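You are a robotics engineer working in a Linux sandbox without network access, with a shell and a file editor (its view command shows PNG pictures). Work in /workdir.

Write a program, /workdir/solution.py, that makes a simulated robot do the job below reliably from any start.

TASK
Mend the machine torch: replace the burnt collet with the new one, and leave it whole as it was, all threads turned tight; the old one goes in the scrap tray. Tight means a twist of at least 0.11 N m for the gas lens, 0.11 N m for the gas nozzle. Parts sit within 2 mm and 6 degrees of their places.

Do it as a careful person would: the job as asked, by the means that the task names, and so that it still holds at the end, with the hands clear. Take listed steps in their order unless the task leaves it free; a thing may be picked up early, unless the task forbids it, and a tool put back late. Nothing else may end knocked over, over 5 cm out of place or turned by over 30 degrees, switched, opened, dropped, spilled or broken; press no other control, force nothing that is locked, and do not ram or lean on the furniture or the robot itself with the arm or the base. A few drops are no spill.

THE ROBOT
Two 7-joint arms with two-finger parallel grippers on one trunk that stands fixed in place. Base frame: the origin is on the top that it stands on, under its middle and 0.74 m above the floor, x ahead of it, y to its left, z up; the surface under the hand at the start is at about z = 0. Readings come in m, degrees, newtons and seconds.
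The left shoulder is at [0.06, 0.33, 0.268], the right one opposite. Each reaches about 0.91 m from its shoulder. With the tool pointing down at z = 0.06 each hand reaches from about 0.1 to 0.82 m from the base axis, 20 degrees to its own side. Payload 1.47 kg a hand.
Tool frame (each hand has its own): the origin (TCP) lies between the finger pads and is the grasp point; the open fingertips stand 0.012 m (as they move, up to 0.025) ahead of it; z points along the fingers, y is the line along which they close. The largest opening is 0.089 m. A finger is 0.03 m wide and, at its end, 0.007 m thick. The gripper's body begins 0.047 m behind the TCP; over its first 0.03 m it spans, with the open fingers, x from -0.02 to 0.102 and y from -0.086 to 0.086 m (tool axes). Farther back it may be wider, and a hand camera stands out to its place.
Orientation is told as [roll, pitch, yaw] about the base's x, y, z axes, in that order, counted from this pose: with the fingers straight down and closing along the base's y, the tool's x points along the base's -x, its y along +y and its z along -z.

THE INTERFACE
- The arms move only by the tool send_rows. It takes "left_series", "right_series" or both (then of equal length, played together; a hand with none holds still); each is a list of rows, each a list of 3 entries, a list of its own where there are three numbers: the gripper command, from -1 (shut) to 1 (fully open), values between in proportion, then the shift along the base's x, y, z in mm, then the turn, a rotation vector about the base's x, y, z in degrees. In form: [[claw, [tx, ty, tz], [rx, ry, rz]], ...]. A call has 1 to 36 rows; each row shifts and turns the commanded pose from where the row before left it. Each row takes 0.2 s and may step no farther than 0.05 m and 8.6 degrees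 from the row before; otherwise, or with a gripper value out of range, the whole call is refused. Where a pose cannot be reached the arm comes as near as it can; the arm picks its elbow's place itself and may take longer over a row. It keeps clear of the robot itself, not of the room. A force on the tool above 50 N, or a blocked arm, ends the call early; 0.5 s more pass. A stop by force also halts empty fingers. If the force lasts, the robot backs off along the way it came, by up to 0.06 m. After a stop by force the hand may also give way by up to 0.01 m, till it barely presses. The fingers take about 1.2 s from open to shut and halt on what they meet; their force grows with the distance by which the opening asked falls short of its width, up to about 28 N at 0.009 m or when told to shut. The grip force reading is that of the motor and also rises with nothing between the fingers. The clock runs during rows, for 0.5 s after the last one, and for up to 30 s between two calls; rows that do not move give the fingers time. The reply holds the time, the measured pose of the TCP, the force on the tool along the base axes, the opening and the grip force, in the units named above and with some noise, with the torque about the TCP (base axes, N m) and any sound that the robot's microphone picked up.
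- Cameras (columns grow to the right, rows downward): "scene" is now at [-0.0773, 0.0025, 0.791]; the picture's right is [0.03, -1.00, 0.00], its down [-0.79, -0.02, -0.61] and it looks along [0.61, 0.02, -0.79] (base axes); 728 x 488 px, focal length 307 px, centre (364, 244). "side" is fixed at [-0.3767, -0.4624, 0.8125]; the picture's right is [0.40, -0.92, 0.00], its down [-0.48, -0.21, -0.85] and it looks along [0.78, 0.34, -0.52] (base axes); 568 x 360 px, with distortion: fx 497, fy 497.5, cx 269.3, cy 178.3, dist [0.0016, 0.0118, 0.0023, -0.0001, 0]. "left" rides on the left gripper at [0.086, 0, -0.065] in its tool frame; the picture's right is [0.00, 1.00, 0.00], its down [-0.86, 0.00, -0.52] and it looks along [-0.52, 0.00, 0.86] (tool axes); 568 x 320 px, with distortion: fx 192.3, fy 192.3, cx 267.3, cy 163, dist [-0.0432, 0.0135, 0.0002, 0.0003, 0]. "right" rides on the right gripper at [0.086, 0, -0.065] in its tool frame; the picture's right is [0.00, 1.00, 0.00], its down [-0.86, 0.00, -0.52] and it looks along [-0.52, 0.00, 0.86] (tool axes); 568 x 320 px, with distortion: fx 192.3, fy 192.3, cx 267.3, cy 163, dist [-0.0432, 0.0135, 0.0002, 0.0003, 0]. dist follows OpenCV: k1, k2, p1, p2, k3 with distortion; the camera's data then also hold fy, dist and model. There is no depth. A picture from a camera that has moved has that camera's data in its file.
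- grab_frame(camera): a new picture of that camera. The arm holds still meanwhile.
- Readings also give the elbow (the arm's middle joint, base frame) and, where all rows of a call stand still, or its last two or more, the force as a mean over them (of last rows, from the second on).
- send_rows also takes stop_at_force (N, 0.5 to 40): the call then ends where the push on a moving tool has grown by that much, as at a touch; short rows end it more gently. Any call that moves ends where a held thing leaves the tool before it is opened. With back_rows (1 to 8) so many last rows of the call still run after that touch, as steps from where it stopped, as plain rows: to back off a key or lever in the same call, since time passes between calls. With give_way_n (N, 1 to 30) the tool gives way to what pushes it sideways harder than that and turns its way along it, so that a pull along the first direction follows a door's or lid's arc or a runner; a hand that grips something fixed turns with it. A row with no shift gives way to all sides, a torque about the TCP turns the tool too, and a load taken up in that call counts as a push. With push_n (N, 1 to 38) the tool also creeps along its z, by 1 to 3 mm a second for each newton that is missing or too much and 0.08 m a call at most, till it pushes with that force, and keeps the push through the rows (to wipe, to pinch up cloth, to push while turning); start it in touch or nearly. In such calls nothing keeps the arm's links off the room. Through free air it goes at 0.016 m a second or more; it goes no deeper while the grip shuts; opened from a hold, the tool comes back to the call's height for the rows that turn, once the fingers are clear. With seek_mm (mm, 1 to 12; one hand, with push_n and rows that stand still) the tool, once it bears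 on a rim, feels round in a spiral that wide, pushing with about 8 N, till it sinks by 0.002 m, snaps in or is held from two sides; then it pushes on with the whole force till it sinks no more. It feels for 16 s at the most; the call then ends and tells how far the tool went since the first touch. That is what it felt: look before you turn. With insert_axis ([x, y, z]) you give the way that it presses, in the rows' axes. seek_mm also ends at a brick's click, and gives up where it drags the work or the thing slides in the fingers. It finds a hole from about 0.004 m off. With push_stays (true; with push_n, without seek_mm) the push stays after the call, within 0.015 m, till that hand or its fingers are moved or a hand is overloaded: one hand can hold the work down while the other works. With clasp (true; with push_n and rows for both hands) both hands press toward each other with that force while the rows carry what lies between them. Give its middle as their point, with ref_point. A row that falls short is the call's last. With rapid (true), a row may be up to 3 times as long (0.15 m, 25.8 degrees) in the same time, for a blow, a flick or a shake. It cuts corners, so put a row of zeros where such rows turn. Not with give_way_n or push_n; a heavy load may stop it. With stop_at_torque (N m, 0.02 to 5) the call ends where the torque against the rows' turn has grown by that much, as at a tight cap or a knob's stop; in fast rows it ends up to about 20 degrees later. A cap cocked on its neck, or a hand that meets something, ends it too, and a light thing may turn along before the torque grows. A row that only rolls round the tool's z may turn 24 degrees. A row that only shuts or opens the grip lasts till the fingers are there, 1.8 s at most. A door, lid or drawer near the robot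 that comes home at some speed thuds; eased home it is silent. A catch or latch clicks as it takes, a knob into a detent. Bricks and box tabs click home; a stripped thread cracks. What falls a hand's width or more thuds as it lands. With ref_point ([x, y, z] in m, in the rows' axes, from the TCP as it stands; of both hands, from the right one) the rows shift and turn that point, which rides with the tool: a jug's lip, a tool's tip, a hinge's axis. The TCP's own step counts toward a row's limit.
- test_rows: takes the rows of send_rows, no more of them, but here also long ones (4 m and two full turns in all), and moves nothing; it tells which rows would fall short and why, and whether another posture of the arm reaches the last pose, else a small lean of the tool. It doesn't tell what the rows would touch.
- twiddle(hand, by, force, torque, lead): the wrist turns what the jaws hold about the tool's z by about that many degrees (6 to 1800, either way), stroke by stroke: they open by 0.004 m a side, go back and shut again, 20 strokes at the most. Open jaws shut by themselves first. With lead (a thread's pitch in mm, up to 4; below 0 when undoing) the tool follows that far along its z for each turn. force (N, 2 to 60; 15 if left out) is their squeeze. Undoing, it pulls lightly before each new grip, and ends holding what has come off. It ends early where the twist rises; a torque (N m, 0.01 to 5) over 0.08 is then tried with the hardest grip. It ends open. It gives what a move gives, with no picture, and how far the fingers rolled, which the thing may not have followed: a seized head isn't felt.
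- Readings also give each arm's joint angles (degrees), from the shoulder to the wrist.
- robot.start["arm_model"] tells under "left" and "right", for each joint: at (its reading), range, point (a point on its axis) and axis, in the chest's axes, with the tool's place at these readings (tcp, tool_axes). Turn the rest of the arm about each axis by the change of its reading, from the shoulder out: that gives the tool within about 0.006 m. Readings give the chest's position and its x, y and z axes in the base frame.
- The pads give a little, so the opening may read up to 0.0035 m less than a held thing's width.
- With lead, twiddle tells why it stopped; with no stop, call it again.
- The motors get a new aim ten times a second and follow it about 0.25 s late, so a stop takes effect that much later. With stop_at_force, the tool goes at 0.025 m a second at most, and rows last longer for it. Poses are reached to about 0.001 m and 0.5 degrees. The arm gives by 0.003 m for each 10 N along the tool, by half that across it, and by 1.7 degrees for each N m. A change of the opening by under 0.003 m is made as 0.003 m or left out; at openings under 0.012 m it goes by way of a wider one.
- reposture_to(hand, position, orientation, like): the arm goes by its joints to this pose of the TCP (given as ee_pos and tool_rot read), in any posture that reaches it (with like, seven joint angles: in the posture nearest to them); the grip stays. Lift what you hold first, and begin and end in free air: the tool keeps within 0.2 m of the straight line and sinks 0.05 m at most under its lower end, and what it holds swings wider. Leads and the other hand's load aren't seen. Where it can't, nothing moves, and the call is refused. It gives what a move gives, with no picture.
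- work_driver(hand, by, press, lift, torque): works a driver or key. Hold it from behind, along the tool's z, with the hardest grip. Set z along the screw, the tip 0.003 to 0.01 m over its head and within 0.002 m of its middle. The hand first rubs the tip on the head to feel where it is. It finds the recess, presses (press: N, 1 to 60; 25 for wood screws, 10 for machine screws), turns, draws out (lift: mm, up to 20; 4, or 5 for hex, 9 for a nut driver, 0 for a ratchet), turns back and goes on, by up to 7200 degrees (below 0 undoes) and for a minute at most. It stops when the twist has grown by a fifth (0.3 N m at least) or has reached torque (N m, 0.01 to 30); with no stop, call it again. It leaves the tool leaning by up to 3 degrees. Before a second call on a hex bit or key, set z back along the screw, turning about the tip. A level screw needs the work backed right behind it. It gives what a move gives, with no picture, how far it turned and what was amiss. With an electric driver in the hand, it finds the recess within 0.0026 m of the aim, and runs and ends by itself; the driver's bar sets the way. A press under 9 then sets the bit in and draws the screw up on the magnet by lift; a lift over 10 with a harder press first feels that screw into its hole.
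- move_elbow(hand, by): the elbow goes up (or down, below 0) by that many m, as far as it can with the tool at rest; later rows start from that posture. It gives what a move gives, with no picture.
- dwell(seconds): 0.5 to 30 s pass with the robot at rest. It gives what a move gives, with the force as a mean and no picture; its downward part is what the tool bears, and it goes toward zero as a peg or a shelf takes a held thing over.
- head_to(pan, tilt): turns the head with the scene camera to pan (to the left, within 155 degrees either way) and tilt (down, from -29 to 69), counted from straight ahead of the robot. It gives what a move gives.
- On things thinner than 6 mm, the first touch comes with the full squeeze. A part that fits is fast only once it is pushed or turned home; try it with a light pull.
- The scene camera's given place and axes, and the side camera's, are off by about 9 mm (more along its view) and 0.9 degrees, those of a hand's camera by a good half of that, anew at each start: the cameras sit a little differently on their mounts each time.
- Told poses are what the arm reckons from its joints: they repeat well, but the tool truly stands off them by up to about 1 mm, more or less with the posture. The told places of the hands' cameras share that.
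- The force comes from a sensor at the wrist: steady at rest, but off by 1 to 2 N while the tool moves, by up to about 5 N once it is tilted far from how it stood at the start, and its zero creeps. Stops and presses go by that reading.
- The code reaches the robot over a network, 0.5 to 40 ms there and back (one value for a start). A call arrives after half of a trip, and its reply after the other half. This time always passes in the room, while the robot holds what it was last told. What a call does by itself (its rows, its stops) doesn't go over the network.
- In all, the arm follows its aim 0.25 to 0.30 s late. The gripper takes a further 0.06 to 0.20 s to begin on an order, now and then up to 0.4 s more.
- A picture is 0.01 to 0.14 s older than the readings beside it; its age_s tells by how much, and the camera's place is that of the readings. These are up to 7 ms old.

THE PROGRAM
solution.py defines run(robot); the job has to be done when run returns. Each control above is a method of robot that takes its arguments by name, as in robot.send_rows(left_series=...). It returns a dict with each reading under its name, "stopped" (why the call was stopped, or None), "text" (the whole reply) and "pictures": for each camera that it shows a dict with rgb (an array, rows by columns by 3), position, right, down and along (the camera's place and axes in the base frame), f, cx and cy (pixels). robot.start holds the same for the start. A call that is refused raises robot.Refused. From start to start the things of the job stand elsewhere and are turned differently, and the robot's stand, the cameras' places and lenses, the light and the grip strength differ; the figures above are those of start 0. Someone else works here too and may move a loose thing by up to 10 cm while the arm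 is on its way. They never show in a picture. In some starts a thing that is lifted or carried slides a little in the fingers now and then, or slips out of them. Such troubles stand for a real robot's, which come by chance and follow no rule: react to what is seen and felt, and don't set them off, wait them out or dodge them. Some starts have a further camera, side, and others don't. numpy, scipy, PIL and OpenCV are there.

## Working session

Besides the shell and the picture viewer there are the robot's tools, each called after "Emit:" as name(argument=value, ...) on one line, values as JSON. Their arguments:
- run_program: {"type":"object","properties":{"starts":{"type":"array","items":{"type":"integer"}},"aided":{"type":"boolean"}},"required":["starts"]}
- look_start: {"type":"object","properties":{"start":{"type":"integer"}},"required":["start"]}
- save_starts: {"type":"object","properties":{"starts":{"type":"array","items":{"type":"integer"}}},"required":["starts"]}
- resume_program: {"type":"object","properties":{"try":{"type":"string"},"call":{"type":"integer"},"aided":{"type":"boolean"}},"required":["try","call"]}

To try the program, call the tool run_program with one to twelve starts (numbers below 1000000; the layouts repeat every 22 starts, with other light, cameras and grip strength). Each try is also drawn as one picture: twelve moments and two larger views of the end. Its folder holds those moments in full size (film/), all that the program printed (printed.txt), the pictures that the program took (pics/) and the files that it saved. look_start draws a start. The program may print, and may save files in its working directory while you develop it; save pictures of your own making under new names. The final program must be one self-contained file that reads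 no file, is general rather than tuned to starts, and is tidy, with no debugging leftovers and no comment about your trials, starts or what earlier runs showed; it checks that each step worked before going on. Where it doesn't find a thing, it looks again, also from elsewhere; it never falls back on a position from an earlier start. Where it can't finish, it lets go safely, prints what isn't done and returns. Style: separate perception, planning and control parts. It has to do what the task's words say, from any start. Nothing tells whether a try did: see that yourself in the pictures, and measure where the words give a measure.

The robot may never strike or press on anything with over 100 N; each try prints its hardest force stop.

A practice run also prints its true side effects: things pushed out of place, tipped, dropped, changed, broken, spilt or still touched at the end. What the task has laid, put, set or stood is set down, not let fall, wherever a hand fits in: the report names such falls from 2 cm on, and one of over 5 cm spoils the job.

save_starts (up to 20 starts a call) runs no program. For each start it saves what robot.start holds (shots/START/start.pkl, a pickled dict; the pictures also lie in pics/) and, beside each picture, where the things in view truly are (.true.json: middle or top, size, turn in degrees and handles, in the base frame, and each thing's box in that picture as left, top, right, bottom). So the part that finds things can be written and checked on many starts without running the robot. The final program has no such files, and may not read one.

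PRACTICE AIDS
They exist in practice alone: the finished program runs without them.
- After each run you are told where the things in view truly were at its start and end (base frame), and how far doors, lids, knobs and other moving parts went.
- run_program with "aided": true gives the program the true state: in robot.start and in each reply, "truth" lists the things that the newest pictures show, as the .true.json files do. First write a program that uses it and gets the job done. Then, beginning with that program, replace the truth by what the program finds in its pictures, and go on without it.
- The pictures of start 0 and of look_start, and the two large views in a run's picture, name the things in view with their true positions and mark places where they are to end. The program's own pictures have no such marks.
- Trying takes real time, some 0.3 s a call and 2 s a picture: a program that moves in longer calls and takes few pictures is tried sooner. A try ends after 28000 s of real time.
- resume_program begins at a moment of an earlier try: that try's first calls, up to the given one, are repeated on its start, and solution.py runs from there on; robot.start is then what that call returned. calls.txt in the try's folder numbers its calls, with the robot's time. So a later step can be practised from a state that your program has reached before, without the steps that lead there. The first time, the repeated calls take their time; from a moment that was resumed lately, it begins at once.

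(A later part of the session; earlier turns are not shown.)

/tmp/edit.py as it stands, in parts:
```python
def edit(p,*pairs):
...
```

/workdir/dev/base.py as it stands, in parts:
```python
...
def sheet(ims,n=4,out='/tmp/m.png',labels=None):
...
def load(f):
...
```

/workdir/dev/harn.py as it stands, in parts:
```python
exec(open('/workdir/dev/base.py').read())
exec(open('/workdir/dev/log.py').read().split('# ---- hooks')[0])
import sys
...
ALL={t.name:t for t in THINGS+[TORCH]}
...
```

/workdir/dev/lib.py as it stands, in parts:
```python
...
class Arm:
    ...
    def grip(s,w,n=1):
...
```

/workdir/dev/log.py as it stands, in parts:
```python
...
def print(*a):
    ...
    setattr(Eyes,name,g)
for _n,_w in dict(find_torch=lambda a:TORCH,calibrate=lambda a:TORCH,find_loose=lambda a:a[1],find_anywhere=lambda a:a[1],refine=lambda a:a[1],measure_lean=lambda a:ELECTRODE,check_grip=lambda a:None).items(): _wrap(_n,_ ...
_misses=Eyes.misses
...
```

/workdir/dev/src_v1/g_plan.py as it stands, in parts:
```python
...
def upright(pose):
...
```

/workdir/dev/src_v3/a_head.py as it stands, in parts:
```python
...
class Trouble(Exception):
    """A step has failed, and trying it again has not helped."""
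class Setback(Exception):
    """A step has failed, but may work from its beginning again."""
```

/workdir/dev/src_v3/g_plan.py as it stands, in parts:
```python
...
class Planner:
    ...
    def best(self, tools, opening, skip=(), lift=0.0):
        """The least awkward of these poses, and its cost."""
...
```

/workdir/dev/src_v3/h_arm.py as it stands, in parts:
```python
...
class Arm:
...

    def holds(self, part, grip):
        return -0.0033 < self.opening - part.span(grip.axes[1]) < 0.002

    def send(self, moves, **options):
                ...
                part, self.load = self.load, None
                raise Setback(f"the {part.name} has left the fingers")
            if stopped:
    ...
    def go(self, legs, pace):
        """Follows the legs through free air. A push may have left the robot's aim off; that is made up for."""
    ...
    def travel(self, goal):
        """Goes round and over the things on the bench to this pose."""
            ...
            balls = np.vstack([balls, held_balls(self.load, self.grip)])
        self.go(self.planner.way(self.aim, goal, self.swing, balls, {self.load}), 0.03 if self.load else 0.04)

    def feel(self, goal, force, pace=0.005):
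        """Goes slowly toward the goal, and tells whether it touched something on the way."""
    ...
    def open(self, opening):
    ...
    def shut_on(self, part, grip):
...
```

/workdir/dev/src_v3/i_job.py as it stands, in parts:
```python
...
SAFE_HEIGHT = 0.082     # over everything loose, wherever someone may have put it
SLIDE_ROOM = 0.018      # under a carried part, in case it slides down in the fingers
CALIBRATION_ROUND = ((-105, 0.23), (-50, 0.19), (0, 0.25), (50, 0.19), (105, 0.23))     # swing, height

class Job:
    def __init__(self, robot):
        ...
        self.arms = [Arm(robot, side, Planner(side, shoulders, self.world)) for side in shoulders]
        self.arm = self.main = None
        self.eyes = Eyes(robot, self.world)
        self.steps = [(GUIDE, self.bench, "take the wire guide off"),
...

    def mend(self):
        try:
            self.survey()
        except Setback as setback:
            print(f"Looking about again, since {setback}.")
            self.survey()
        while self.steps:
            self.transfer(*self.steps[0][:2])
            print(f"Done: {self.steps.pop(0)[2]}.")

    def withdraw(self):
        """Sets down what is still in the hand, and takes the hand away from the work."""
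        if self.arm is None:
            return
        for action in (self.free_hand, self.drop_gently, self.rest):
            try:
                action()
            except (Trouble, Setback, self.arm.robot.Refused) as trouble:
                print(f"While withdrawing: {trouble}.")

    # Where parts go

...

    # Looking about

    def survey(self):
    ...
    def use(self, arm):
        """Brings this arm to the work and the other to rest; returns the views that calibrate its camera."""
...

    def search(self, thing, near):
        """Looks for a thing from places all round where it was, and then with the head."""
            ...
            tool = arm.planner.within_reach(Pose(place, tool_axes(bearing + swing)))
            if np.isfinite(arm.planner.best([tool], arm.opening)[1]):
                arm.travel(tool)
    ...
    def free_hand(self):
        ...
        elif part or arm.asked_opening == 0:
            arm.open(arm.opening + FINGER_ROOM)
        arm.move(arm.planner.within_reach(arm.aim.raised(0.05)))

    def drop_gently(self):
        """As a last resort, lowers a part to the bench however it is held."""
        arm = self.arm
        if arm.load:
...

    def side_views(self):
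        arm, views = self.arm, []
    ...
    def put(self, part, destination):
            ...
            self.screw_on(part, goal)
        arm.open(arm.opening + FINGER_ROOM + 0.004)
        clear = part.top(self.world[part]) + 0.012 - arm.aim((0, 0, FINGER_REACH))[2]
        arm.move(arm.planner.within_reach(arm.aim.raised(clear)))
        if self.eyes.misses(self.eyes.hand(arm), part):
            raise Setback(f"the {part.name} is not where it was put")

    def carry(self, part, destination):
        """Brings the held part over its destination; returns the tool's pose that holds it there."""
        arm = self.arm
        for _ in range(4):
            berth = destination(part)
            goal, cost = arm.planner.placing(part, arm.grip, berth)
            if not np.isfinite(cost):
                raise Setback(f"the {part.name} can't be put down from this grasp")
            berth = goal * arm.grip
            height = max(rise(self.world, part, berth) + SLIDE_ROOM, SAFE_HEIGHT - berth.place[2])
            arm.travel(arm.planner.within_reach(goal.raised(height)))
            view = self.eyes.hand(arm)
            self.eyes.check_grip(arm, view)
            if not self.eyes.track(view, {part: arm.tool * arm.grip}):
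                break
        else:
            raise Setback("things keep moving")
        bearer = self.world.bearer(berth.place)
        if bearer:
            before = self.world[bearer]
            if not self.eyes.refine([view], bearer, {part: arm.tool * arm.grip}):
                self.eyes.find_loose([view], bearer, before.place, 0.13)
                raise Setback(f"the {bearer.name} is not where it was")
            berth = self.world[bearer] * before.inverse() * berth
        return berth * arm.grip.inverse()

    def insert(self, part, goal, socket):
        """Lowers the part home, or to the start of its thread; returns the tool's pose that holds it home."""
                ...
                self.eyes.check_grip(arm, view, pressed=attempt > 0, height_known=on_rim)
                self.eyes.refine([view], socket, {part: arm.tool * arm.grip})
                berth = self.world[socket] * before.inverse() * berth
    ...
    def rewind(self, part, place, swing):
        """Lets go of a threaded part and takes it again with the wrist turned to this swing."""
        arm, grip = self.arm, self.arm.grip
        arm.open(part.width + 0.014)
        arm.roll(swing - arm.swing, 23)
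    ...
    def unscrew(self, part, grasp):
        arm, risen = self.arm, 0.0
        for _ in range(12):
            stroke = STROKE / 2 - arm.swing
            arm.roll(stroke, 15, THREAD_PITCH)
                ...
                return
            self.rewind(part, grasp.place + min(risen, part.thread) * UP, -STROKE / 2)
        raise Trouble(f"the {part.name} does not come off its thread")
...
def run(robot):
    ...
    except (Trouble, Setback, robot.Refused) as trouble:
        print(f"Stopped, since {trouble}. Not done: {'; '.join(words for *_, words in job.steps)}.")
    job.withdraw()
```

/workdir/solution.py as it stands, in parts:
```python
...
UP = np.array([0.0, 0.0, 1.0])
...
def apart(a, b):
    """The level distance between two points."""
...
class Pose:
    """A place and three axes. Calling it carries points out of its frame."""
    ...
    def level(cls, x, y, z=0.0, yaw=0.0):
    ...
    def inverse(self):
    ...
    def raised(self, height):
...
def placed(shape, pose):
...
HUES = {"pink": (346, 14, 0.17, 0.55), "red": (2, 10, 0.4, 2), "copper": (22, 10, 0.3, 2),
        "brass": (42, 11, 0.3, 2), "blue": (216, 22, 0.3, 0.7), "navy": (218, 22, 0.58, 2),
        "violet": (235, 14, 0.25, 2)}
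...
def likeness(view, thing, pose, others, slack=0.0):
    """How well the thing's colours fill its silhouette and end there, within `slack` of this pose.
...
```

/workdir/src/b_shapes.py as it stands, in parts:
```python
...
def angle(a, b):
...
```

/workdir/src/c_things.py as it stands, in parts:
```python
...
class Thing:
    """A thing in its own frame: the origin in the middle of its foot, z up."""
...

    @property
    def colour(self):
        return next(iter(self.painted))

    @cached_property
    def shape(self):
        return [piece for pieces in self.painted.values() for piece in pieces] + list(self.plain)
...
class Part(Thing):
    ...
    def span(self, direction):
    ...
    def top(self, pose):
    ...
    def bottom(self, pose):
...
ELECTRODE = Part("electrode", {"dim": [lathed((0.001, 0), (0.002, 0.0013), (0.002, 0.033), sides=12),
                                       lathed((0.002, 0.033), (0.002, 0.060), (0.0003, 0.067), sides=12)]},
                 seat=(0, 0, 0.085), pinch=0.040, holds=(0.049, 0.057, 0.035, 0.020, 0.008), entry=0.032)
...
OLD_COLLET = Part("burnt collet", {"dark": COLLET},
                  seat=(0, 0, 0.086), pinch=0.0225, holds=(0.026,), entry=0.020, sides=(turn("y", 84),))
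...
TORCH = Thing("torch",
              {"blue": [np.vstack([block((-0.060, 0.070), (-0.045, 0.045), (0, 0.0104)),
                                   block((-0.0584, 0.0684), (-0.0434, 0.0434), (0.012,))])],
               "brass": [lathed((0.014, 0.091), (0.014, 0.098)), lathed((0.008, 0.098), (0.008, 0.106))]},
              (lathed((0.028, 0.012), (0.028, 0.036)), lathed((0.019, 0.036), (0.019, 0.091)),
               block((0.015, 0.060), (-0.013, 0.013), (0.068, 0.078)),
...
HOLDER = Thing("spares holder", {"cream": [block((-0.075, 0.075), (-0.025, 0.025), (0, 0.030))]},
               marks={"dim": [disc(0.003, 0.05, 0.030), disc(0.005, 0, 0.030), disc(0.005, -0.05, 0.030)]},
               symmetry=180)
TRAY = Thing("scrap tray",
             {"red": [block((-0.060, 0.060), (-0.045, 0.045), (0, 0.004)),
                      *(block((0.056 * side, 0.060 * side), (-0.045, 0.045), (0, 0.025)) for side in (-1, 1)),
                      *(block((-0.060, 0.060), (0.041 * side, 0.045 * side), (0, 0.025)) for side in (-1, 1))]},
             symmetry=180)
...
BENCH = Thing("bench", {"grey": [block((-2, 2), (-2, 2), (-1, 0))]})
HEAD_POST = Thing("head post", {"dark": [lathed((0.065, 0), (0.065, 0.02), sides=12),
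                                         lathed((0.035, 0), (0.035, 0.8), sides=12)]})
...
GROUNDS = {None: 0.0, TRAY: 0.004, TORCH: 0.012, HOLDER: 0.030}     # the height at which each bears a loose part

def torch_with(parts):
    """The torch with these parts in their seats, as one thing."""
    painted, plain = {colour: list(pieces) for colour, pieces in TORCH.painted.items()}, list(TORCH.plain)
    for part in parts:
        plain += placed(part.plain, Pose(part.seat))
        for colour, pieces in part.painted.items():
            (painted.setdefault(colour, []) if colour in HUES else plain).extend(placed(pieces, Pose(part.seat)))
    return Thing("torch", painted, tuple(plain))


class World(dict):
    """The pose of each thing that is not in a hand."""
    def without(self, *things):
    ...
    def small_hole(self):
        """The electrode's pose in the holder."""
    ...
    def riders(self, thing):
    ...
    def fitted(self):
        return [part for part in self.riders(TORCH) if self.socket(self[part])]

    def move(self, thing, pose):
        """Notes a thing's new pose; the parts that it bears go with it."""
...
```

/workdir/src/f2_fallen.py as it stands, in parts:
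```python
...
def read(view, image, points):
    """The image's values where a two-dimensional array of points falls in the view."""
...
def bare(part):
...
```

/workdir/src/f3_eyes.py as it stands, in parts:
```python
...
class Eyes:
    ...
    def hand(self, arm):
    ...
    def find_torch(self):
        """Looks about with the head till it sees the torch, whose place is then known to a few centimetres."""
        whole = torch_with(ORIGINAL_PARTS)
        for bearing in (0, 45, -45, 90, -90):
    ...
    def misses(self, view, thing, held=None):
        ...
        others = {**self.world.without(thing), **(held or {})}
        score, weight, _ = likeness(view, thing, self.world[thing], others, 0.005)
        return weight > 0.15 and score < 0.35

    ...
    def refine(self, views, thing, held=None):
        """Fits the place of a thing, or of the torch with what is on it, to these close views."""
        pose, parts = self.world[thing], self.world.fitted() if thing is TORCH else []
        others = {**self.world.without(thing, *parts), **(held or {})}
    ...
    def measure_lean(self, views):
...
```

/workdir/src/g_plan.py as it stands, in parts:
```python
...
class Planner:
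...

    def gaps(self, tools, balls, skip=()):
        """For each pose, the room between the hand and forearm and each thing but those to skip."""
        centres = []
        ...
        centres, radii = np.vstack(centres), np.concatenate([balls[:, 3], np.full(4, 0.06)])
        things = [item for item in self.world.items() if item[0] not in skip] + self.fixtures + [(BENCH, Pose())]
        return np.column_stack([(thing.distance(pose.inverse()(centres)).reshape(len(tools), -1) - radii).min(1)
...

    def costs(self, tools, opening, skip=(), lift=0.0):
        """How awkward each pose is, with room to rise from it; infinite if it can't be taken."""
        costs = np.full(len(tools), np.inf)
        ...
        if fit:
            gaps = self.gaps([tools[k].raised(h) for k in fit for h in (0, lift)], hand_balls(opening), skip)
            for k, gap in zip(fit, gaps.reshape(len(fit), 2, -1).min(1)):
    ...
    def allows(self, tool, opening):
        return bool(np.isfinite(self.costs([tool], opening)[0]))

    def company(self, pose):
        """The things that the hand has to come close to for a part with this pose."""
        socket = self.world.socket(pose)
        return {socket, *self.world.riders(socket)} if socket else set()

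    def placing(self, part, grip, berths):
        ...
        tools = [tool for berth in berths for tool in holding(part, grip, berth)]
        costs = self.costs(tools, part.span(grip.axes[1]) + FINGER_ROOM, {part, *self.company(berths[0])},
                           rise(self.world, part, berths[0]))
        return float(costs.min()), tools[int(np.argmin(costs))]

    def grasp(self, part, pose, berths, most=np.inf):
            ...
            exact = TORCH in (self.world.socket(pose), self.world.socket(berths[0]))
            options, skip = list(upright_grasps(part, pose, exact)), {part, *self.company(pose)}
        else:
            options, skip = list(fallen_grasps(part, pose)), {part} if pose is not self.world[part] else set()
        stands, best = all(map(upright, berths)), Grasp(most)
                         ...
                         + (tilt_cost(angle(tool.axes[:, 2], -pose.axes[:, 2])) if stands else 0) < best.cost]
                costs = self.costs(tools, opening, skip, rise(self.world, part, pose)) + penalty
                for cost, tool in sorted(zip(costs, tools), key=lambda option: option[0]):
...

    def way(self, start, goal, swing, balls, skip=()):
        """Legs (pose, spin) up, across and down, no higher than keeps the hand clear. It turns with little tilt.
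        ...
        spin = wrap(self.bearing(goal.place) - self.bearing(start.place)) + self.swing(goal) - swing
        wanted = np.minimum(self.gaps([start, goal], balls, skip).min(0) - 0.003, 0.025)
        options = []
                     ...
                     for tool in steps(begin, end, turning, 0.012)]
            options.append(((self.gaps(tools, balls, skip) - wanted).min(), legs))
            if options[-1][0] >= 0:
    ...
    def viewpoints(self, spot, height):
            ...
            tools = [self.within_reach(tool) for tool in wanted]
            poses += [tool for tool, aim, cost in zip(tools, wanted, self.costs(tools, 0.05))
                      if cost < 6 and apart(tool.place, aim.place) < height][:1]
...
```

```bash
cd /workdir && python3 - <<'E'
exec(open('/workdir/dev/edit.py').read())
edit('src/a_head.py',('''    """A step has failed, but may work from its beginning again."""
''','''    """A step has failed, but may work from its beginning again."""


class Slip(Setback):
    """A part has left the fingers at this place."""

    def __init__(self, part, place):
        super().__init__(f"the {part.name} has left the fingers")
        self.place = place
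'''))
between('src/c_things.py','def torch_with(','class World(','''def torch_with(parts):
    """The torch with these parts (part: pose in its frame) on it, as one thing."""
    painted, plain = {colour: list(pieces) for colour, pieces in TORCH.painted.items()}, list(TORCH.plain)
    for part, pose in parts.items():
        plain += placed(part.plain, pose)
        for colour, pieces in part.painted.items():
            (painted.setdefault(colour, []) if colour in HUES else plain).extend(placed(pieces, pose))
    return Thing("torch", painted, tuple(plain))


''')
edit('src/c_things.py',('''        return [part for part in self.riders(TORCH) if self.socket(self[part])]
''','''        """The parts that sit on the torch, with their poses in its frame."""
        return {part: self[TORCH].inverse() * self[part] for part in self.riders(TORCH) if self.socket(self[part])}
'''))
edit('src/f3_eyes.py',
('whole = torch_with(ORIGINAL_PARTS)','whole = torch_with({part: Pose(part.seat) for part in ORIGINAL_PARTS})'),
('self.world.fitted() if thing is TORCH else []','self.world.fitted() if thing is TORCH else {}'),
('likeness(view, thing, self.world[thing], others, 0.005)','likeness(view, thing, self.world[thing], others, 0.005)'))
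edit('src/g_plan.py',
('''    def gaps(self, tools, balls, skip=()):
        """For each pose, the room between the hand and forearm and each thing but those to skip."""''',
'''    def gaps(self, tools, balls, things):
        """For each pose, the room that the hand and forearm leave to each of the things, fixtures and bench."""'''),
('things = [item for item in self.world.items() if item[0] not in skip] + self.fixtures + [(BENCH, Pose())]','things = [*things.items(), *self.fixtures, (BENCH, Pose())]'),
('''    def costs(self, tools, opening, skip=(), lift=0.0):
        """How awkward each pose is, with''','''    def costs(self, tools, opening, things, lift=0.0):
        """How awkward each pose is among these things, with'''),
('hand_balls(opening), skip)','hand_balls(opening), things)'),
('self.costs([tool], opening)[0]','self.costs([tool], opening, self.world)[0]'),
('''    def company(self, pose):
        """The things that the hand has to come close to for a part with this pose."""
        socket = self.world.socket(pose)
        return {socket, *self.world.riders(socket)} if socket else set()
''','''    def obstacles(self, part, pose):
        """The things to keep clear of, when the hand has to come close to a part with this pose."""
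        socket = self.world.socket(pose)
        return self.world.without(part, *([socket, *self.world.riders(socket)] if socket else []))
'''),
('''        costs = self.costs(tools, part.span(grip.axes[1]) + FINGER_ROOM, {part, *self.company(berths[0])},
                           rise(self.world, part, berths[0]))
''','''        costs = self.costs([tool.raised(0.003) for tool in tools], part.span(grip.axes[1]) + FINGER_ROOM,
                           self.obstacles(part, berths[0]), rise(self.world, part, berths[0]))
'''),
('options, skip = list(upright_grasps(part, pose, exact)), {part, *self.company(pose)}','options, things = list(upright_grasps(part, pose, exact)), self.obstacles(part, pose)'),
('options, skip = list(fallen_grasps(part, pose)), {part} if pose is not self.world[part] else set()','options, things = list(fallen_grasps(part, pose)), {**self.world, part: pose}'),
('self.costs(tools, opening, skip, rise','self.costs(tools, opening, things, rise'),
('def way(self, start, goal, swing, balls, skip=()):','def way(self, start, goal, swing, balls, things):'),
('self.gaps([start, goal], balls, skip)','self.gaps([start, goal], balls, things)'),
('self.gaps(tools, balls, skip) - wanted','self.gaps(tools, balls, things) - wanted'),
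('self.costs(tools, 0.05))','self.costs(tools, 0.05, self.world))'))
edit('src/h_arm.py',
('raise Setback(f"the {part.name} has left the fingers")','raise Slip(part, self.tool.place)'),
('''        self.go(self.planner.way(self.aim, goal, self.swing, balls, {self.load}), 0.03 if self.load else 0.04)
''','''        legs = self.planner.way(self.aim, goal, self.swing, balls, self.planner.world.without(self.load))
        self.go(legs, 0.03 if self.load else 0.04)
'''),
('''    def holds(self, part, grip):''','''    @property
    def held(self):
        """The part in the hand, if there is one, with its pose."""
        return {self.load: self.tool * self.grip} if self.load else {}

    def holds(self, part, grip):'''))
between('src/i_job.py','    def mend(self):','    def withdraw(','''    def mend(self):
        try:
            self.survey()
        except Setback as setback:
            print(f"Looking about again, since {setback}.")
            self.survey()
        for part, destination, words in list(self.steps):
            try:
                self.transfer(part, destination)
            except Trouble as trouble:
                if part is not OLD_COLLET or self.arm.load or part in self.world.fitted():
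                    raise
                print(f"Going on without the burnt collet, since {trouble}.")
            else:
                self.steps.remove((part, destination, words))
                print(f"Done: {words}.")

''')
between('src/i_job.py','    # Where parts go','    # Looking about','''    # Where parts go: each destination gives the poses that will do there

    def seat(self, part):
        return [self.world.seat(part)]

    def bench(self, part):
        return resting(part, self.main.planner.free_spot(part), [np.eye(3)])

    def holder(self, _):
        return [self.world.small_hole()]

    def tray(self, part):
        return resting(part, self.world[TRAY].place + GROUNDS[TRAY] * UP, [np.eye(3), *part.sides])

    def parking(self, part):
        return self.holder(part) if part is ELECTRODE else self.bench(part)

    def refuge(self, part):
        """Where the part in the hand can be set down as it is held."""
        planner = self.arm.planner
        options = [self.parking(part), resting(part, planner.free_spot(part), part.sides)]
        if part is ELECTRODE:   # it may be the holder's hole that the trouble was with
            options.reverse()
        return min(options, key=lambda berths: np.isinf(planner.placing(part, self.arm.grip, berths)[0]))

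''')
between('src/i_job.py','    def search(','    def side_views(','''    def look_at(self, spot, height):
        """Views of a spot from up to three sides; the other arm takes them if it gets there much better."""
        arms = [self.arm] if self.arm.load else self.arms
        options = [(arm, arm.planner.viewpoints(spot, height)) for arm in arms]
        arm, tools = max(options, key=lambda option: len(option[1]) + 1.5 * (option[0] is self.arm))
        views = []
        for tool in tools:
            self.use(arm)
            arm.travel(tool)
            views.append(self.eyes.hand(arm))
        return views

    def search(self, thing, near):
        """Looks for a thing from above, ever farther round where it was; for a part also from close by."""
        tried = []
        for radius, count in SEARCH_RINGS:
            for bearing in np.arange(count) * 360 / count:
                centre = Pose.level(*near[:2], 0, bearing)((radius, 0, 0))
                views = self.look_at(centre, 0.23)
                if not views:
                    continue
                if not isinstance(thing, Part):
                    if self.eyes.find_loose(views, thing, centre, 0.3, self.arm.held):
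                        return
                    continue
                self.eyes.track(views[len(views) // 2])
                for spot in self.eyes.leads(views, thing, centre):
                    if all(apart(spot, other) > 0.025 for other in tried):
                        tried.append(spot)
                        close = self.look_at(spot, 0.11)
                        if len(close) > 1 and self.eyes.find_part(close, thing, spot):
                            return
        raise Trouble(f"the {thing.name} is nowhere to be seen")

    # Moving parts

    def transfer(self, part, destination):
        """Takes a part to its destination in as many stages as it needs. After a setback it finds the part anew."""
        unsure, fell = False, None
        for _ in range(12):
            try:
                if unsure:
                    self.free_hand()
                    self.search(part, self.world[part].place if part in self.world else fell)
                    if fell is None and self.may_stay(part, destination):
                        return
                stage = self.next_stage(part, destination)
                self.pick(part, stage)
                self.put(part, stage)
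                if stage == destination:
                    return
                unsure = not upright(self.world[part])  # once laid down, it may roll
            except Setback as setback:
                print(f"Trying again, since {setback}.")
                unsure, fell = True, setback.place if isinstance(setback, Slip) else fell
        raise Trouble(f"the {part.name} could not be moved")

    def may_stay(self, part, destination):
        """Whether a part that is to come off the torch is where it is wanted."""
        pose, bearer = self.world[part], self.world.bearer(destination(part)[0].place)
        return destination != self.seat and self.world.bearer(pose.place) is bearer and (upright(pose) or bearer is TRAY)

    def next_stage(self, part, destination):
        """A part goes to its seat only from a true stand, and one that is hard to take on is first moved elsewhere."""
        pose = self.world[part]
        if destination == self.seat and not self.world.socket(pose) and angle(pose.axes[:, 2], UP) > 2:
            destination = self.parking
        stop = stopover(self.planners, part, pose, destination(part))
        return destination if stop is None else lambda _: [stop]

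    def free_hand(self):
        """Sets down a part that is being carried, or lets go of one that is not, and rises clear."""
        arm, part = self.arm, self.arm.load
        if part and part not in self.world:
            self.put(part, self.refuge)
        elif part or arm.asked_opening == 0:
            arm.open(arm.opening + 0.012)
        arm.move(arm.planner.within_reach(arm.aim.raised(0.05)))

    def drop_gently(self):
        """As a last resort, lowers a part to the bench however it is held."""
        arm = self.arm
        if arm.load:
            arm.travel(Pose(arm.planner.free_spot(arm.load) + 0.16 * UP, arm.aim.axes))
            arm.feel(arm.aim.raised(-0.15), 2)
            arm.open(arm.opening + FINGER_ROOM)
            self.free_hand()

    def pick(self, part, destination):
        grasp = self.approach(part, destination)
        arm, pose = self.arm, self.world[part]
        arm.planner.failed.append(grasp)    # till it has worked
        leeway = 0.0 if upright(pose) else 0.003    # beside a lying part the fingers may meet the ground
        if arm.feel(grasp.raised(-leeway), 4) and (not leeway or arm.tool.place[2] > grasp.place[2] + leeway):
            raise Setback(f"a finger has met something by the {part.name}")
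        arm.shut_on(part, grip_on(part, pose, Pose(arm.tool.place, grasp.axes)))
        if part.thread and part in self.world.fitted():
            self.unscrew(part, grasp)
        if arm.feel(arm.aim.raised(max(rise(self.world, part, arm.aim * arm.grip), 0)), 8):
            raise Setback(f"the {part.name} has stuck")
        del self.world[part]
        arm.planner.failed.clear()
        arm.move(arm.planner.within_reach(arm.aim.raised(SLIDE_ROOM)))

    def approach(self, part, destination):
        """Brings an open hand just over the part; returns the pose for the grasp, as the part is seen from there."""
        for _ in range(4):
            planned = self.world[part]
            planner, grasp = best_grasp(self.planners, part, planned, destination(part))
            if grasp.tool is None:
                raise Trouble(f"no hand can take the {part.name} where it has to go")
            arm = next(arm for arm in self.arms if arm.planner is planner)
            self.use(arm)
            arm.open(grasp.opening)
            arm.travel(planner.within_reach(hovering(grasp.tool, max(part.top(planned) + 0.012, SAFE_HEIGHT))))
            view = self.eyes.hand(arm)
            if not self.eyes.track(view):
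                break
        else:
            raise Setback("things keep moving")
        socket = self.world.socket(planned)
        seen = self.eyes.refine([view], socket or part) if socket or angle(planned.axes[:, 2], UP) < 2 else True
        if part is ELECTRODE and socket is HOLDER:
            seen = self.eyes.measure_lean([view, *self.side_views()])
        if not seen or self.eyes.misses(view, part):
            raise Setback(f"the {part.name} is not where it was")
        tool = self.world[part] * planned.inverse() * grasp.tool
        arm.move(hovering(tool, part.top(planned) + 0.008))
        return tool

''')
edit('src/i_job.py',
('if np.isfinite(arm.planner.best([tool], arm.opening)[1]):','if arm.planner.allows(tool, arm.opening):'),
('''        self.arm = self.main = None
''','''        self.arm = self.main = None     # the arm at work, and the one that suits the torch best
'''),
('''    def mend(self):''','''    @property
    def planners(self):
        return [arm.planner for arm in sorted(self.arms, key=lambda arm: arm is not self.main)]

    def mend(self):'''),
('CALIBRATION_ROUND = ','SEARCH_RINGS = ((0, 1), (0.17, 6), (0.34, 8))     # radius, number of places\nCALIBRATION_ROUND = '),
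('''        arm.open(arm.opening + FINGER_ROOM + 0.004)
        clear = part.top(self.world[part]) + 0.012 - arm.aim((0, 0, FINGER_REACH))[2]
        arm.move(arm.planner.within_reach(arm.aim.raised(clear)))
        if self.eyes.misses(self.eyes.hand(arm), part):
''','''        arm.open(arm.opening + FINGER_ROOM)
        if tilt_of(arm.aim) > 25:
            arm.move(arm.planner.within_reach(arm.aim * Pose((0, 0, -0.035))))
        arm.move(arm.planner.within_reach(hovering(arm.aim, part.top(self.world[part]) + 0.012)))
        if upright(self.world[part]) and self.eyes.misses(self.eyes.hand(arm), part):
'''),
('arm.open(part.width + 0.014)','arm.open(part.span(grip.axes[1]) + 0.014)'),
('''        arm, risen = self.arm, 0.0
        for _ in range(12):
            stroke''','''        arm, risen = self.arm, self.world[part].place[2] - part.seat[2]
        home = grasp.place - risen * UP
        for _ in range(12):
            stroke'''),
('self.rewind(part, grasp.place + min(risen','self.rewind(part, home + min(risen'),
('''        print(f"Stopped, since {trouble}. Not done: {'; '.join(words for *_, words in job.steps)}.")
    job.withdraw()
''','''        print(f"Stopped, since {trouble}.")
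    job.withdraw()
    for *_, words in job.steps:
        print(f"Not done: {words}.")
'''))
between('src/i_job.py','    def carry(','    def insert(','''    def carry(self, part, destination):
        """Brings the held part over its destination; returns the tool's pose that holds it there."""
        arm = self.arm
        for _ in range(4):
            cost, goal = arm.planner.placing(part, arm.grip, destination(part))
            if np.isinf(cost):
                raise Setback(f"the {part.name} can't be put down from this grasp")
            berth = goal * arm.grip
            height = max(rise(self.world, part, berth) + SLIDE_ROOM, SAFE_HEIGHT - part.bottom(berth))
            arm.travel(arm.planner.within_reach(goal.raised(height)))
            view = self.eyes.hand(arm)
            if upright(berth):
                self.eyes.check_grip(arm, view)
            if self.eyes.track(view, arm.held):
                continue
            bearer = self.world.bearer(berth.place)
            if bearer is None:
                return berth * arm.grip.inverse()
            before = self.world[bearer]
            if self.eyes.refine([view], bearer, arm.held) or bearer is TORCH:
                return self.world[bearer] * before.inverse() * berth * arm.grip.inverse()
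            self.search(bearer, before.place)
        raise Setback("things keep moving")

''')
edit('src/i_job.py',('self.eyes.refine([view], socket, {part: arm.tool * arm.grip})','self.eyes.refine([view], socket, arm.held)'))
edit('src/f3_eyes.py',('''        score, weight, _ = likeness(view, thing, self.world[thing], others, 0.005)
''','''        pose = self.world[thing]
        score, weight, _ = likeness(view, thing if upright(pose) else bare(thing), pose, others, 0.005)
'''))
edit('dev/log.py',('find_anywhere=lambda a:a[1]','find_part=lambda a:a[1]'))
edit('dev/drop.py',('raise Setback(f"the {part.name} has left the fingers")','raise Slip(part,self.tool.place)'))
E
dev/build.sh && cp solution.py /tmp/clean.py && awk 'length>120{print FILENAME": "FNR": "length}' src/*.py
cat > /tmp/p1.py <<'E'
exec(open('/workdir/dev/harn.py').read())
from multiprocessing import Pool
SH={'left':np.array([0.06,0.33,0.268]),'right':np.array([0.06,-0.33,0.268])}
def setup(W):
    P=[Planner(s,SH,W) for s in SH]; P.sort(key=lambda p:p.stretch(Pose(W[TORCH].place+0.2*UP,tool_axes(0)))); return P
def dest(P,W,part):
    if part is OLD_COLLET: return resting(part,W[TRAY].place+0.004*UP,[np.eye(3),*part.sides])
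    return [W.small_hole()] if part is ELECTRODE else resting(part,P[0].free_spot(part),[np.eye(3)])
def plan(W,part):
    P=setup(W); t0=time.time(); txt=''; ok=False
    for _ in range(3):
        pose=W[part]; b=dest(P,W,part); stop=stopover(P,part,pose,b)
        pl,g=best_grasp(P,part,pose,[stop] if stop else b)
        if g.tool is None: txt+=' NONE'; break
        c,goal=pl.placing(part,grip_on(part,pose,g.tool),[stop] if stop else b)
        txt+=f" | {pl.side[0]}{'*' if pl is not P[0] else ''} {'stop' if stop else 'dest'} cost {g.cost:.0f} tilt {tilt_of(g.tool):.0f}>{tilt_of(goal):.0f} open {1000*g.opening:.0f} tips {1000*tips_height(g.tool):.1f}"
        if not stop: ok=True; break
        W[part]=stop
    return ok,txt+' %.1fs'%(time.time()-t0)
def one(w):
    id,d,name,ww=w; W=World({ALL[n]:Pose(*p) for n,p in ww.items()}); part=ALL[name]
    head=f'{id} {name} {W[part].place} lean {angle(W[part].axes[:,2],UP):.0f} in {W.bearer(W[part].place) and W.bearer(W[part].place).name}'
    return head+plan(W,part)[1]
if __name__=='__main__' and 'lib' not in globals():
  with Pool(2) as p:
    for t in p.imap(one,pickle.load(open('/workdir/dev/fallen_worlds.pkl','rb'))): print(t,flush=True)
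E
OMP_NUM_THREADS=1 timeout 570 python3 /tmp/p1.py
```

```text
src/c_things.py: 108: 125
src/i_job.py: 184: 121
src/i_job.py: 357: 121
520/44 burnt collet [ 0.2244 -0.1003  0.086 ] lean 0 in torch | r dest cost 1 tilt 0>0 open 33 tips 108.5 0.4s
520/51 burnt collet [ 0.3428 -0.0179  0.0042] lean 84 in None | r dest cost 14 tilt 0>0 open 33 tips 3.9 0.2s
521/42 burnt collet [0.5997 0.0747 0.086 ] lean 0 in torch | r* dest cost 11 tilt 20>20 open 33 tips 105.9 0.7s
521/49 burnt collet [ 0.7893 -0.0338  0.0082] lean 84 in scrap tray NONE 6.6s
522/51 burnt collet [0.4655 0.0791 0.004 ] lean 0 in scrap tray | r dest cost 2 tilt 0>0 open 33 tips 26.5 0.3s
524/44 burnt collet [0.3827 0.1029 0.0082] lean 84 in scrap tray | r dest cost 11 tilt 0>0 open 33 tips 7.9 0.2s
525/44 burnt collet [ 0.2893 -0.0089  0.0042] lean 84 in None | r dest cost 17 tilt 0>0 open 33 tips 3.9 0.2s
526/44 burnt collet [0.5221 0.0496 0.    ] lean 0 in None | r dest cost 4 tilt 0>0 open 33 tips 22.5 0.2s
527/51 burnt collet [0.3877 0.1011 0.004 ] lean 0 in scrap tray | r dest cost 1 tilt 0>0 open 33 tips 26.5 0.1s
528/44 burnt collet [0.4215 0.0255 0.004 ] lean 0 in scrap tray | r dest cost 4 tilt 0>0 open 33 tips 26.5 0.3s
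529/37 burnt collet [ 0.6502 -0.0753  0.086 ] lean 0 in torch | r dest cost 0 tilt 0>0 open 33 tips 108.5 0.2s
529/44 burnt collet [0.4643 0.0299 0.004 ] lean 0 in scrap tray | r dest cost 4 tilt 0>0 open 33 tips 26.5 0.2s
530/44 burnt collet [ 0.2252 -0.1006  0.086 ] lean 0 in torch | r dest cost 1 tilt 0>0 open 33 tips 108.5 0.5s
530/51 burnt collet [0.3478 0.0988 0.004 ] lean 0 in scrap tray | r dest cost 3 tilt 0>0 open 33 tips 26.5 0.4s
533/37 burnt collet [ 0.2375 -0.061   0.0162] lean 84 in torch | r dest cost 35 tilt 20>20 open 33 tips 14.4 0.4s
520/37 electrode [0.2023 0.0443 0.002 ] lean 90 in None | r stop cost 9 tilt 0>0 open 24 tips 2.0 | r dest cost 38 tilt 45>45 open 24 tips 2.0 7.8s
521/30 electrode [0.6746 0.1297 0.002 ] lean 90 in None | l stop cost 26 tilt 20>20 open 24 tips 2.0 | l dest cost 40 tilt 35>55 open 24 tips 2.0 7.5s
522/37 electrode [ 0.6509 -0.0251  0.085 ] lean 0 in torch | r dest cost 0 tilt 0>0 open 24 tips 125.0 0.2s
522/44 electrode [ 0.4981 -0.0645  0.002 ] lean 90 in None | r dest cost 47 tilt 35>55 open 24 tips 2.0 5.0s
524/30 electrode [ 0.5996 -0.0241  0.085 ] lean 0 in torch | r dest cost 0 tilt 0>0 open 24 tips 125.0 0.1s
524/37 electrode [ 0.4654 -0.0132  0.032 ] lean 90 in spares holder | r stop cost 13 tilt 0>0 open 24 tips 32.0 | r dest cost 39 tilt 45>45 open 24 tips 2.0 8.2s
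525/30 electrode [ 0.2247 -0.1008  0.085 ] lean 0 in torch | r dest cost 0 tilt 0>0 open 24 tips 125.0 0.1s
525/37 electrode [ 0.2431 -0.0492  0.0157] lean 103 in torch | r stop cost 18 tilt 0>13 open 24 tips 8.1 | r dest cost 37 tilt 45>45 open 24 tips 2.0 7.3s
526/30 electrode [ 0.6497 -0.025   0.085 ] lean 0 in torch | r dest cost 0 tilt 0>0 open 24 tips 125.0 0.1s
526/37 electrode [ 0.5113 -0.0133  0.032 ] lean 90 in spares holder | l* stop cost 14 tilt 0>0 open 24 tips 32.0 | r dest cost 42 tilt 35>55 open 24 tips 2.0 7.7s
527/37 electrode [ 0.6002 -0.0245  0.085 ] lean 0 in torch | r dest cost 0 tilt 0>0 open 24 tips 125.0 0.1s
528/37 electrode [ 0.3122 -0.1457  0.002 ] lean 90 in None | r stop cost 14 tilt 0>0 open 24 tips 2.0 | r dest cost 38 tilt 45>45 open 24 tips 2.0 9.0s
529/30 electrode [ 0.4272 -0.0069  0.002 ] lean 90 in None | r stop cost 40 tilt 0>0 open 10 tips 2.0 | r dest cost 42 tilt 45>45 open 24 tips 2.0 8.7s
530/37 electrode [0.2228 0.0027 0.032 ] lean 90 in None | r dest cost 43 tilt 35>55 open 24 tips 32.0 0.4s
533/30 electrode [ 0.2605 -0.0374  0.002 ] lean 90 in None | l* dest cost 49 tilt 45>45 open 24 tips 2.0 5.7s
520/23 gas lens [ 0.2247 -0.0992  0.1041] lean 3 in torch | r dest cost 0 tilt 3>0 open 42 tips 109.5 0.1s
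521/23 gas lens [0.5295 0.4007 0.    ] lean 0 in None | l dest cost 0 tilt 0>0 open 42 tips 6.0 0.2s
522/30 gas lens [ 0.648  -0.1253  0.011 ] lean 90 in None | r dest cost 41 tilt 35>55 open 42 tips 2.6 0.4s
523/37 gas lens [0.5134 0.2663 0.1035] lean 0 in torch | l dest cost 0 tilt 0>0 open 42 tips 109.5 0.1s
524/23 gas lens [ 0.5873 -0.3987  0.011 ] lean 90 in None | r dest cost 34 tilt 55>35 open 42 tips 2.6 0.4s
525/23 gas lens [ 0.3686 -0.168   0.011 ] lean 90 in None | r stop cost 12 tilt 0>0 open 46 tips 5.0 | r dest cost 36 tilt 35>55 open 42 tips 2.6 6.0s
526/23 gas lens [ 0.5433 -0.1396  0.    ] lean 0 in None | r dest cost 0 tilt 0>0 open 42 tips 6.0 0.2s
527/30 gas lens [ 0.3979 -0.2526  0.011 ] lean 90 in None | r stop cost 6 tilt 0>0 open 42 tips 5.0 | r dest cost 35 tilt 35>55 open 42 tips 2.6 4.2s
528/23 gas lens [ 0.6008 -0.0752  0.1035] lean 0 in torch | r dest cost 0 tilt 0>0 open 42 tips 109.5 0.0s
528/30 gas lens [0.5831 0.0284 0.011 ] lean 90 in None | l* stop cost 7 tilt 0>0 open 42 tips 5.0 | l* dest cost 50 tilt 35>55 open 42 tips 6.8 8.8s
529/23 gas lens [ 0.5791 -0.1697  0.011 ] lean 90 in None | r dest cost 36 tilt 35>55 open 42 tips 2.6 0.6s
530/23 gas lens [ 0.2253 -0.1002  0.1035] lean 0 in torch | r dest cost 1 tilt 0>0 open 42 tips 109.5 0.2s
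530/30 gas lens [ 0.3313 -0.0261  0.011 ] lean 90 in None | r stop cost 4 tilt 0>0 open 42 tips 5.0 | r dest cost 42 tilt 35>55 open 42 tips 2.6 5.3s
533/23 gas lens [ 0.3462 -0.0046  0.011 ] lean 90 in None | r dest cost 42 tilt 35>55 open 42 tips 2.6 0.3s
520/16 gas nozzle [ 0.3222 -0.0515  0.018 ] lean 90 in None | r stop cost 7 tilt 0>0 open 56 tips 12.0 | r dest cost 37 tilt 45>45 open 56 tips 9.5 5.0s
521/16 gas nozzle [0.7826 0.2696 0.018 ] lean 90 in None | l stop cost 8 tilt 0>0 open 74 tips 12.0 | l dest cost 32 tilt 45>45 open 56 tips 4.6 4.7s
522/23 gas nozzle [ 0.637  -0.2775  0.018 ] lean 90 in None | r dest cost 32 tilt 35>55 open 56 tips 5.6 0.4s
523/16 gas nozzle [0.5137 0.2659 0.0955] lean 0 in torch | l dest cost 0 tilt 0>0 open 56 tips 106.5 0.0s
523/23 gas nozzle [0.5704 0.1543 0.018 ] lean 90 in None | l stop cost 2 tilt 0>0 open 56 tips 12.0 | l dest cost 32 tilt 45>45 open 56 tips 4.6 5.2s
524/16 gas nozzle [ 0.8436 -0.0744  0.    ] lean 0 in None | r dest cost 13 tilt 30>30 open 56 tips 7.4 0.2s
525/16 gas nozzle [ 0.4238 -0.0904  0.018 ] lean 90 in None | l* stop cost 39 tilt 20>20 open 56 tips 18.0 | r dest cost 38 tilt 45>45 open 56 tips 9.5 8.4s
526/16 gas nozzle [ 0.6541 -0.1419  0.    ] lean 0 in None | r dest cost 0 tilt 0>0 open 56 tips 11.0 0.2s
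527/23 gas nozzle [0.5506 0.0717 0.    ] lean 0 in None | r dest cost 0 tilt 0>0 open 56 tips 11.0 0.2s
528/16 gas nozzle [ 0.6021 -0.18    0.    ] lean 0 in None | r dest cost 0 tilt 0>0 open 56 tips 11.0 0.2s
529/16 gas nozzle [ 0.657  -0.2838  0.018 ] lean 90 in None | r dest cost 35 tilt 35>55 open 56 tips 9.6 0.5s
530/16 gas nozzle [ 0.3442 -0.2238  0.    ] lean 0 in None | r dest cost 0 tilt 0>0 open 56 tips 11.0 0.2s
533/16 gas nozzle [ 0.3445 -0.2185  0.    ] lean 0 in None | r dest cost 0 tilt 0>0 open 56 tips 11.0 0.2s
521/56 new collet [0.6609 0.0018 0.    ] lean 0 in None | l dest cost 4 tilt 0>0 open 33 tips 22.5 0.2s
522/63 new collet [0.793  0.1697 0.0042] lean 84 in None NONE 2.9s
523/46 new collet [0.4191 0.1019 0.0042] lean 84 in None | l stop cost 9 tilt 0>0 open 33 tips 3.9 | l dest cost 32 tilt 45>39 open 33 tips 2.6 2.6s
524/51 new collet [ 0.5415 -0.1604  0.    ] lean 0 in None | r dest cost 0 tilt 0>0 open 33 tips 22.5 0.1s
525/52 new collet [0.2849 0.0442 0.    ] lean 0 in None | r dest cost 6 tilt 0>0 open 33 tips 22.5 0.2s
526/51 new collet [0.558  0.1059 0.0042] lean 84 in None | r stop cost 12 tilt 0>0 open 33 tips 3.9 | r dest cost 33 tilt 45>39 open 33 tips 2.6 2.9s
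527/58 new collet [ 0.4714 -0.1235  0.    ] lean 0 in None | r dest cost 0 tilt 0>0 open 33 tips 22.5 0.2s
528/51 new collet [ 0.5112 -0.0799  0.0032] lean 61 in None | r stop cost 14 tilt 20>3 open 33 tips 11.9 | r dest cost 32 tilt 45>39 open 33 tips 2.6 2.9s
529/51 new collet [0.5537 0.0065 0.    ] lean 0 in None | r dest cost 1 tilt 0>0 open 33 tips 22.5 0.2s
530/58 new collet [ 0.1971 -0.0031  0.0042] lean 84 in None NONE 3.0s
533/44 new collet [ 0.1031 -0.02    0.    ] lean 0 in None | r dest cost 3 tilt 0>0 open 33 tips 22.5 0.4s
520/9 wire guide [ 0.3251 -0.1078  0.    ] lean 0 in None | r dest cost 1 tilt 0>0 open 56 tips 10.0 0.0s
521/9 wire guide [0.6683 0.0582 0.022 ] lean 100 in None | l stop cost 20 tilt 16>11 open 56 tips 15.2 | l dest cost 33 tilt 35>55 open 56 tips 1.9 7.5s
522/9 wire guide [ 0.6976 -0.0248  0.085 ] lean 0 in torch | r dest cost 1 tilt 10>10 open 56 tips 93.6 0.0s
522/16 wire guide [ 0.7039 -0.1582  0.0116] lean 68 in None | r stop cost 3 tilt 0>1 open 56 tips 10.9 | r dest cost 19 tilt 35>34 open 56 tips 5.7 5.0s
523/9 wire guide [0.4393 0.4091 0.0125] lean 88 in None | l stop cost 4 tilt 1>2 open 56 tips 7.0 | l dest cost 32 tilt 35>55 open 56 tips 1.9 7.2s
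524/9 wire guide [ 0.7147 -0.0381  0.0119] lean 68 in None | r stop cost 33 tilt 20>19 open 56 tips 20.1 | r dest cost 19 tilt 35>34 open 56 tips 5.7 9.6s
525/9 wire guide [ 0.3668 -0.0033  0.    ] lean 0 in None | r dest cost 1 tilt 0>0 open 56 tips 10.0 0.0s
526/9 wire guide [ 0.7651 -0.2676  0.018 ] lean 90 in None | r dest cost 33 tilt 35>55 open 44 tips 5.6 0.4s
527/9 wire guide [ 0.6467 -0.0247  0.085 ] lean 0 in torch | r dest cost 0 tilt 0>0 open 56 tips 95.0 0.0s
527/16 wire guide [ 0.6095 -0.1199  0.    ] lean 0 in None | r dest cost 4 tilt 10>10 open 56 tips 8.6 0.1s
528/9 wire guide [ 0.4438 -0.0665  0.0417] lean 90 in spares holder | r stop cost 10 tilt 20>1 open 56 tips 34.0 | r dest cost 19 tilt 35>34 open 56 tips 5.7 6.8s
529/9 wire guide [ 0.7301 -0.1319  0.0142] lean 90 in None | r stop cost 6 tilt 0>0 open 56 tips 8.2 | r dest cost 32 tilt 35>55 open 56 tips 1.9 5.4s
530/9 wire guide [ 0.3469 -0.1012  0.    ] lean 0 in None | r dest cost 0 tilt 0>0 open 56 tips 10.0 0.0s
533/9 wire guide [ 0.3271 -0.1063  0.    ] lean 0 in None | r dest cost 1 tilt 0>0 open 56 tips 10.0 0.0s
```

```bash
cd /workdir && cat > /tmp/p2.py <<'E'
lib=1
exec(open('/tmp/p1.py').read())
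def top(W,extra=(),c=None,s=1500,size=420):
    im=Image.new('RGB',(size,size),(200,200,200)); D=ImageDraw.Draw(im)
    def poly(p,col):
        q=np.column_stack([size/2-(p[:,1]-c[1])*s,size/2-(p[:,0]-c[0])*s]).astype(np.float32); h=cv2.convexHull(q)[:,0]; D.polygon([tuple(a) for a in h],outline=col)
    for t,p in list(W.items())+[(HEAD_POST,Pose())]:
        for pc in placed(t.shape,p): poly(pc,(0,0,0) if not isinstance(t,Part) else (200,0,0))
    return im
if __name__=='__main__' and 'lib2' not in globals():
  ims=[]
  for id,d,name,ww in pickle.load(open('/workdir/dev/fallen_worlds.pkl','rb')):
    if id in('521/49','522/63','530/58','529/30','528/30','525/16'):
        W=World({ALL[n]:Pose(*p) for n,p in ww.items()}); ims.append(top(W,c=W[ALL[name]].place))
  sheet(ims,3)
E
python3 /tmp/p2.py
```

```text
(no output)
```

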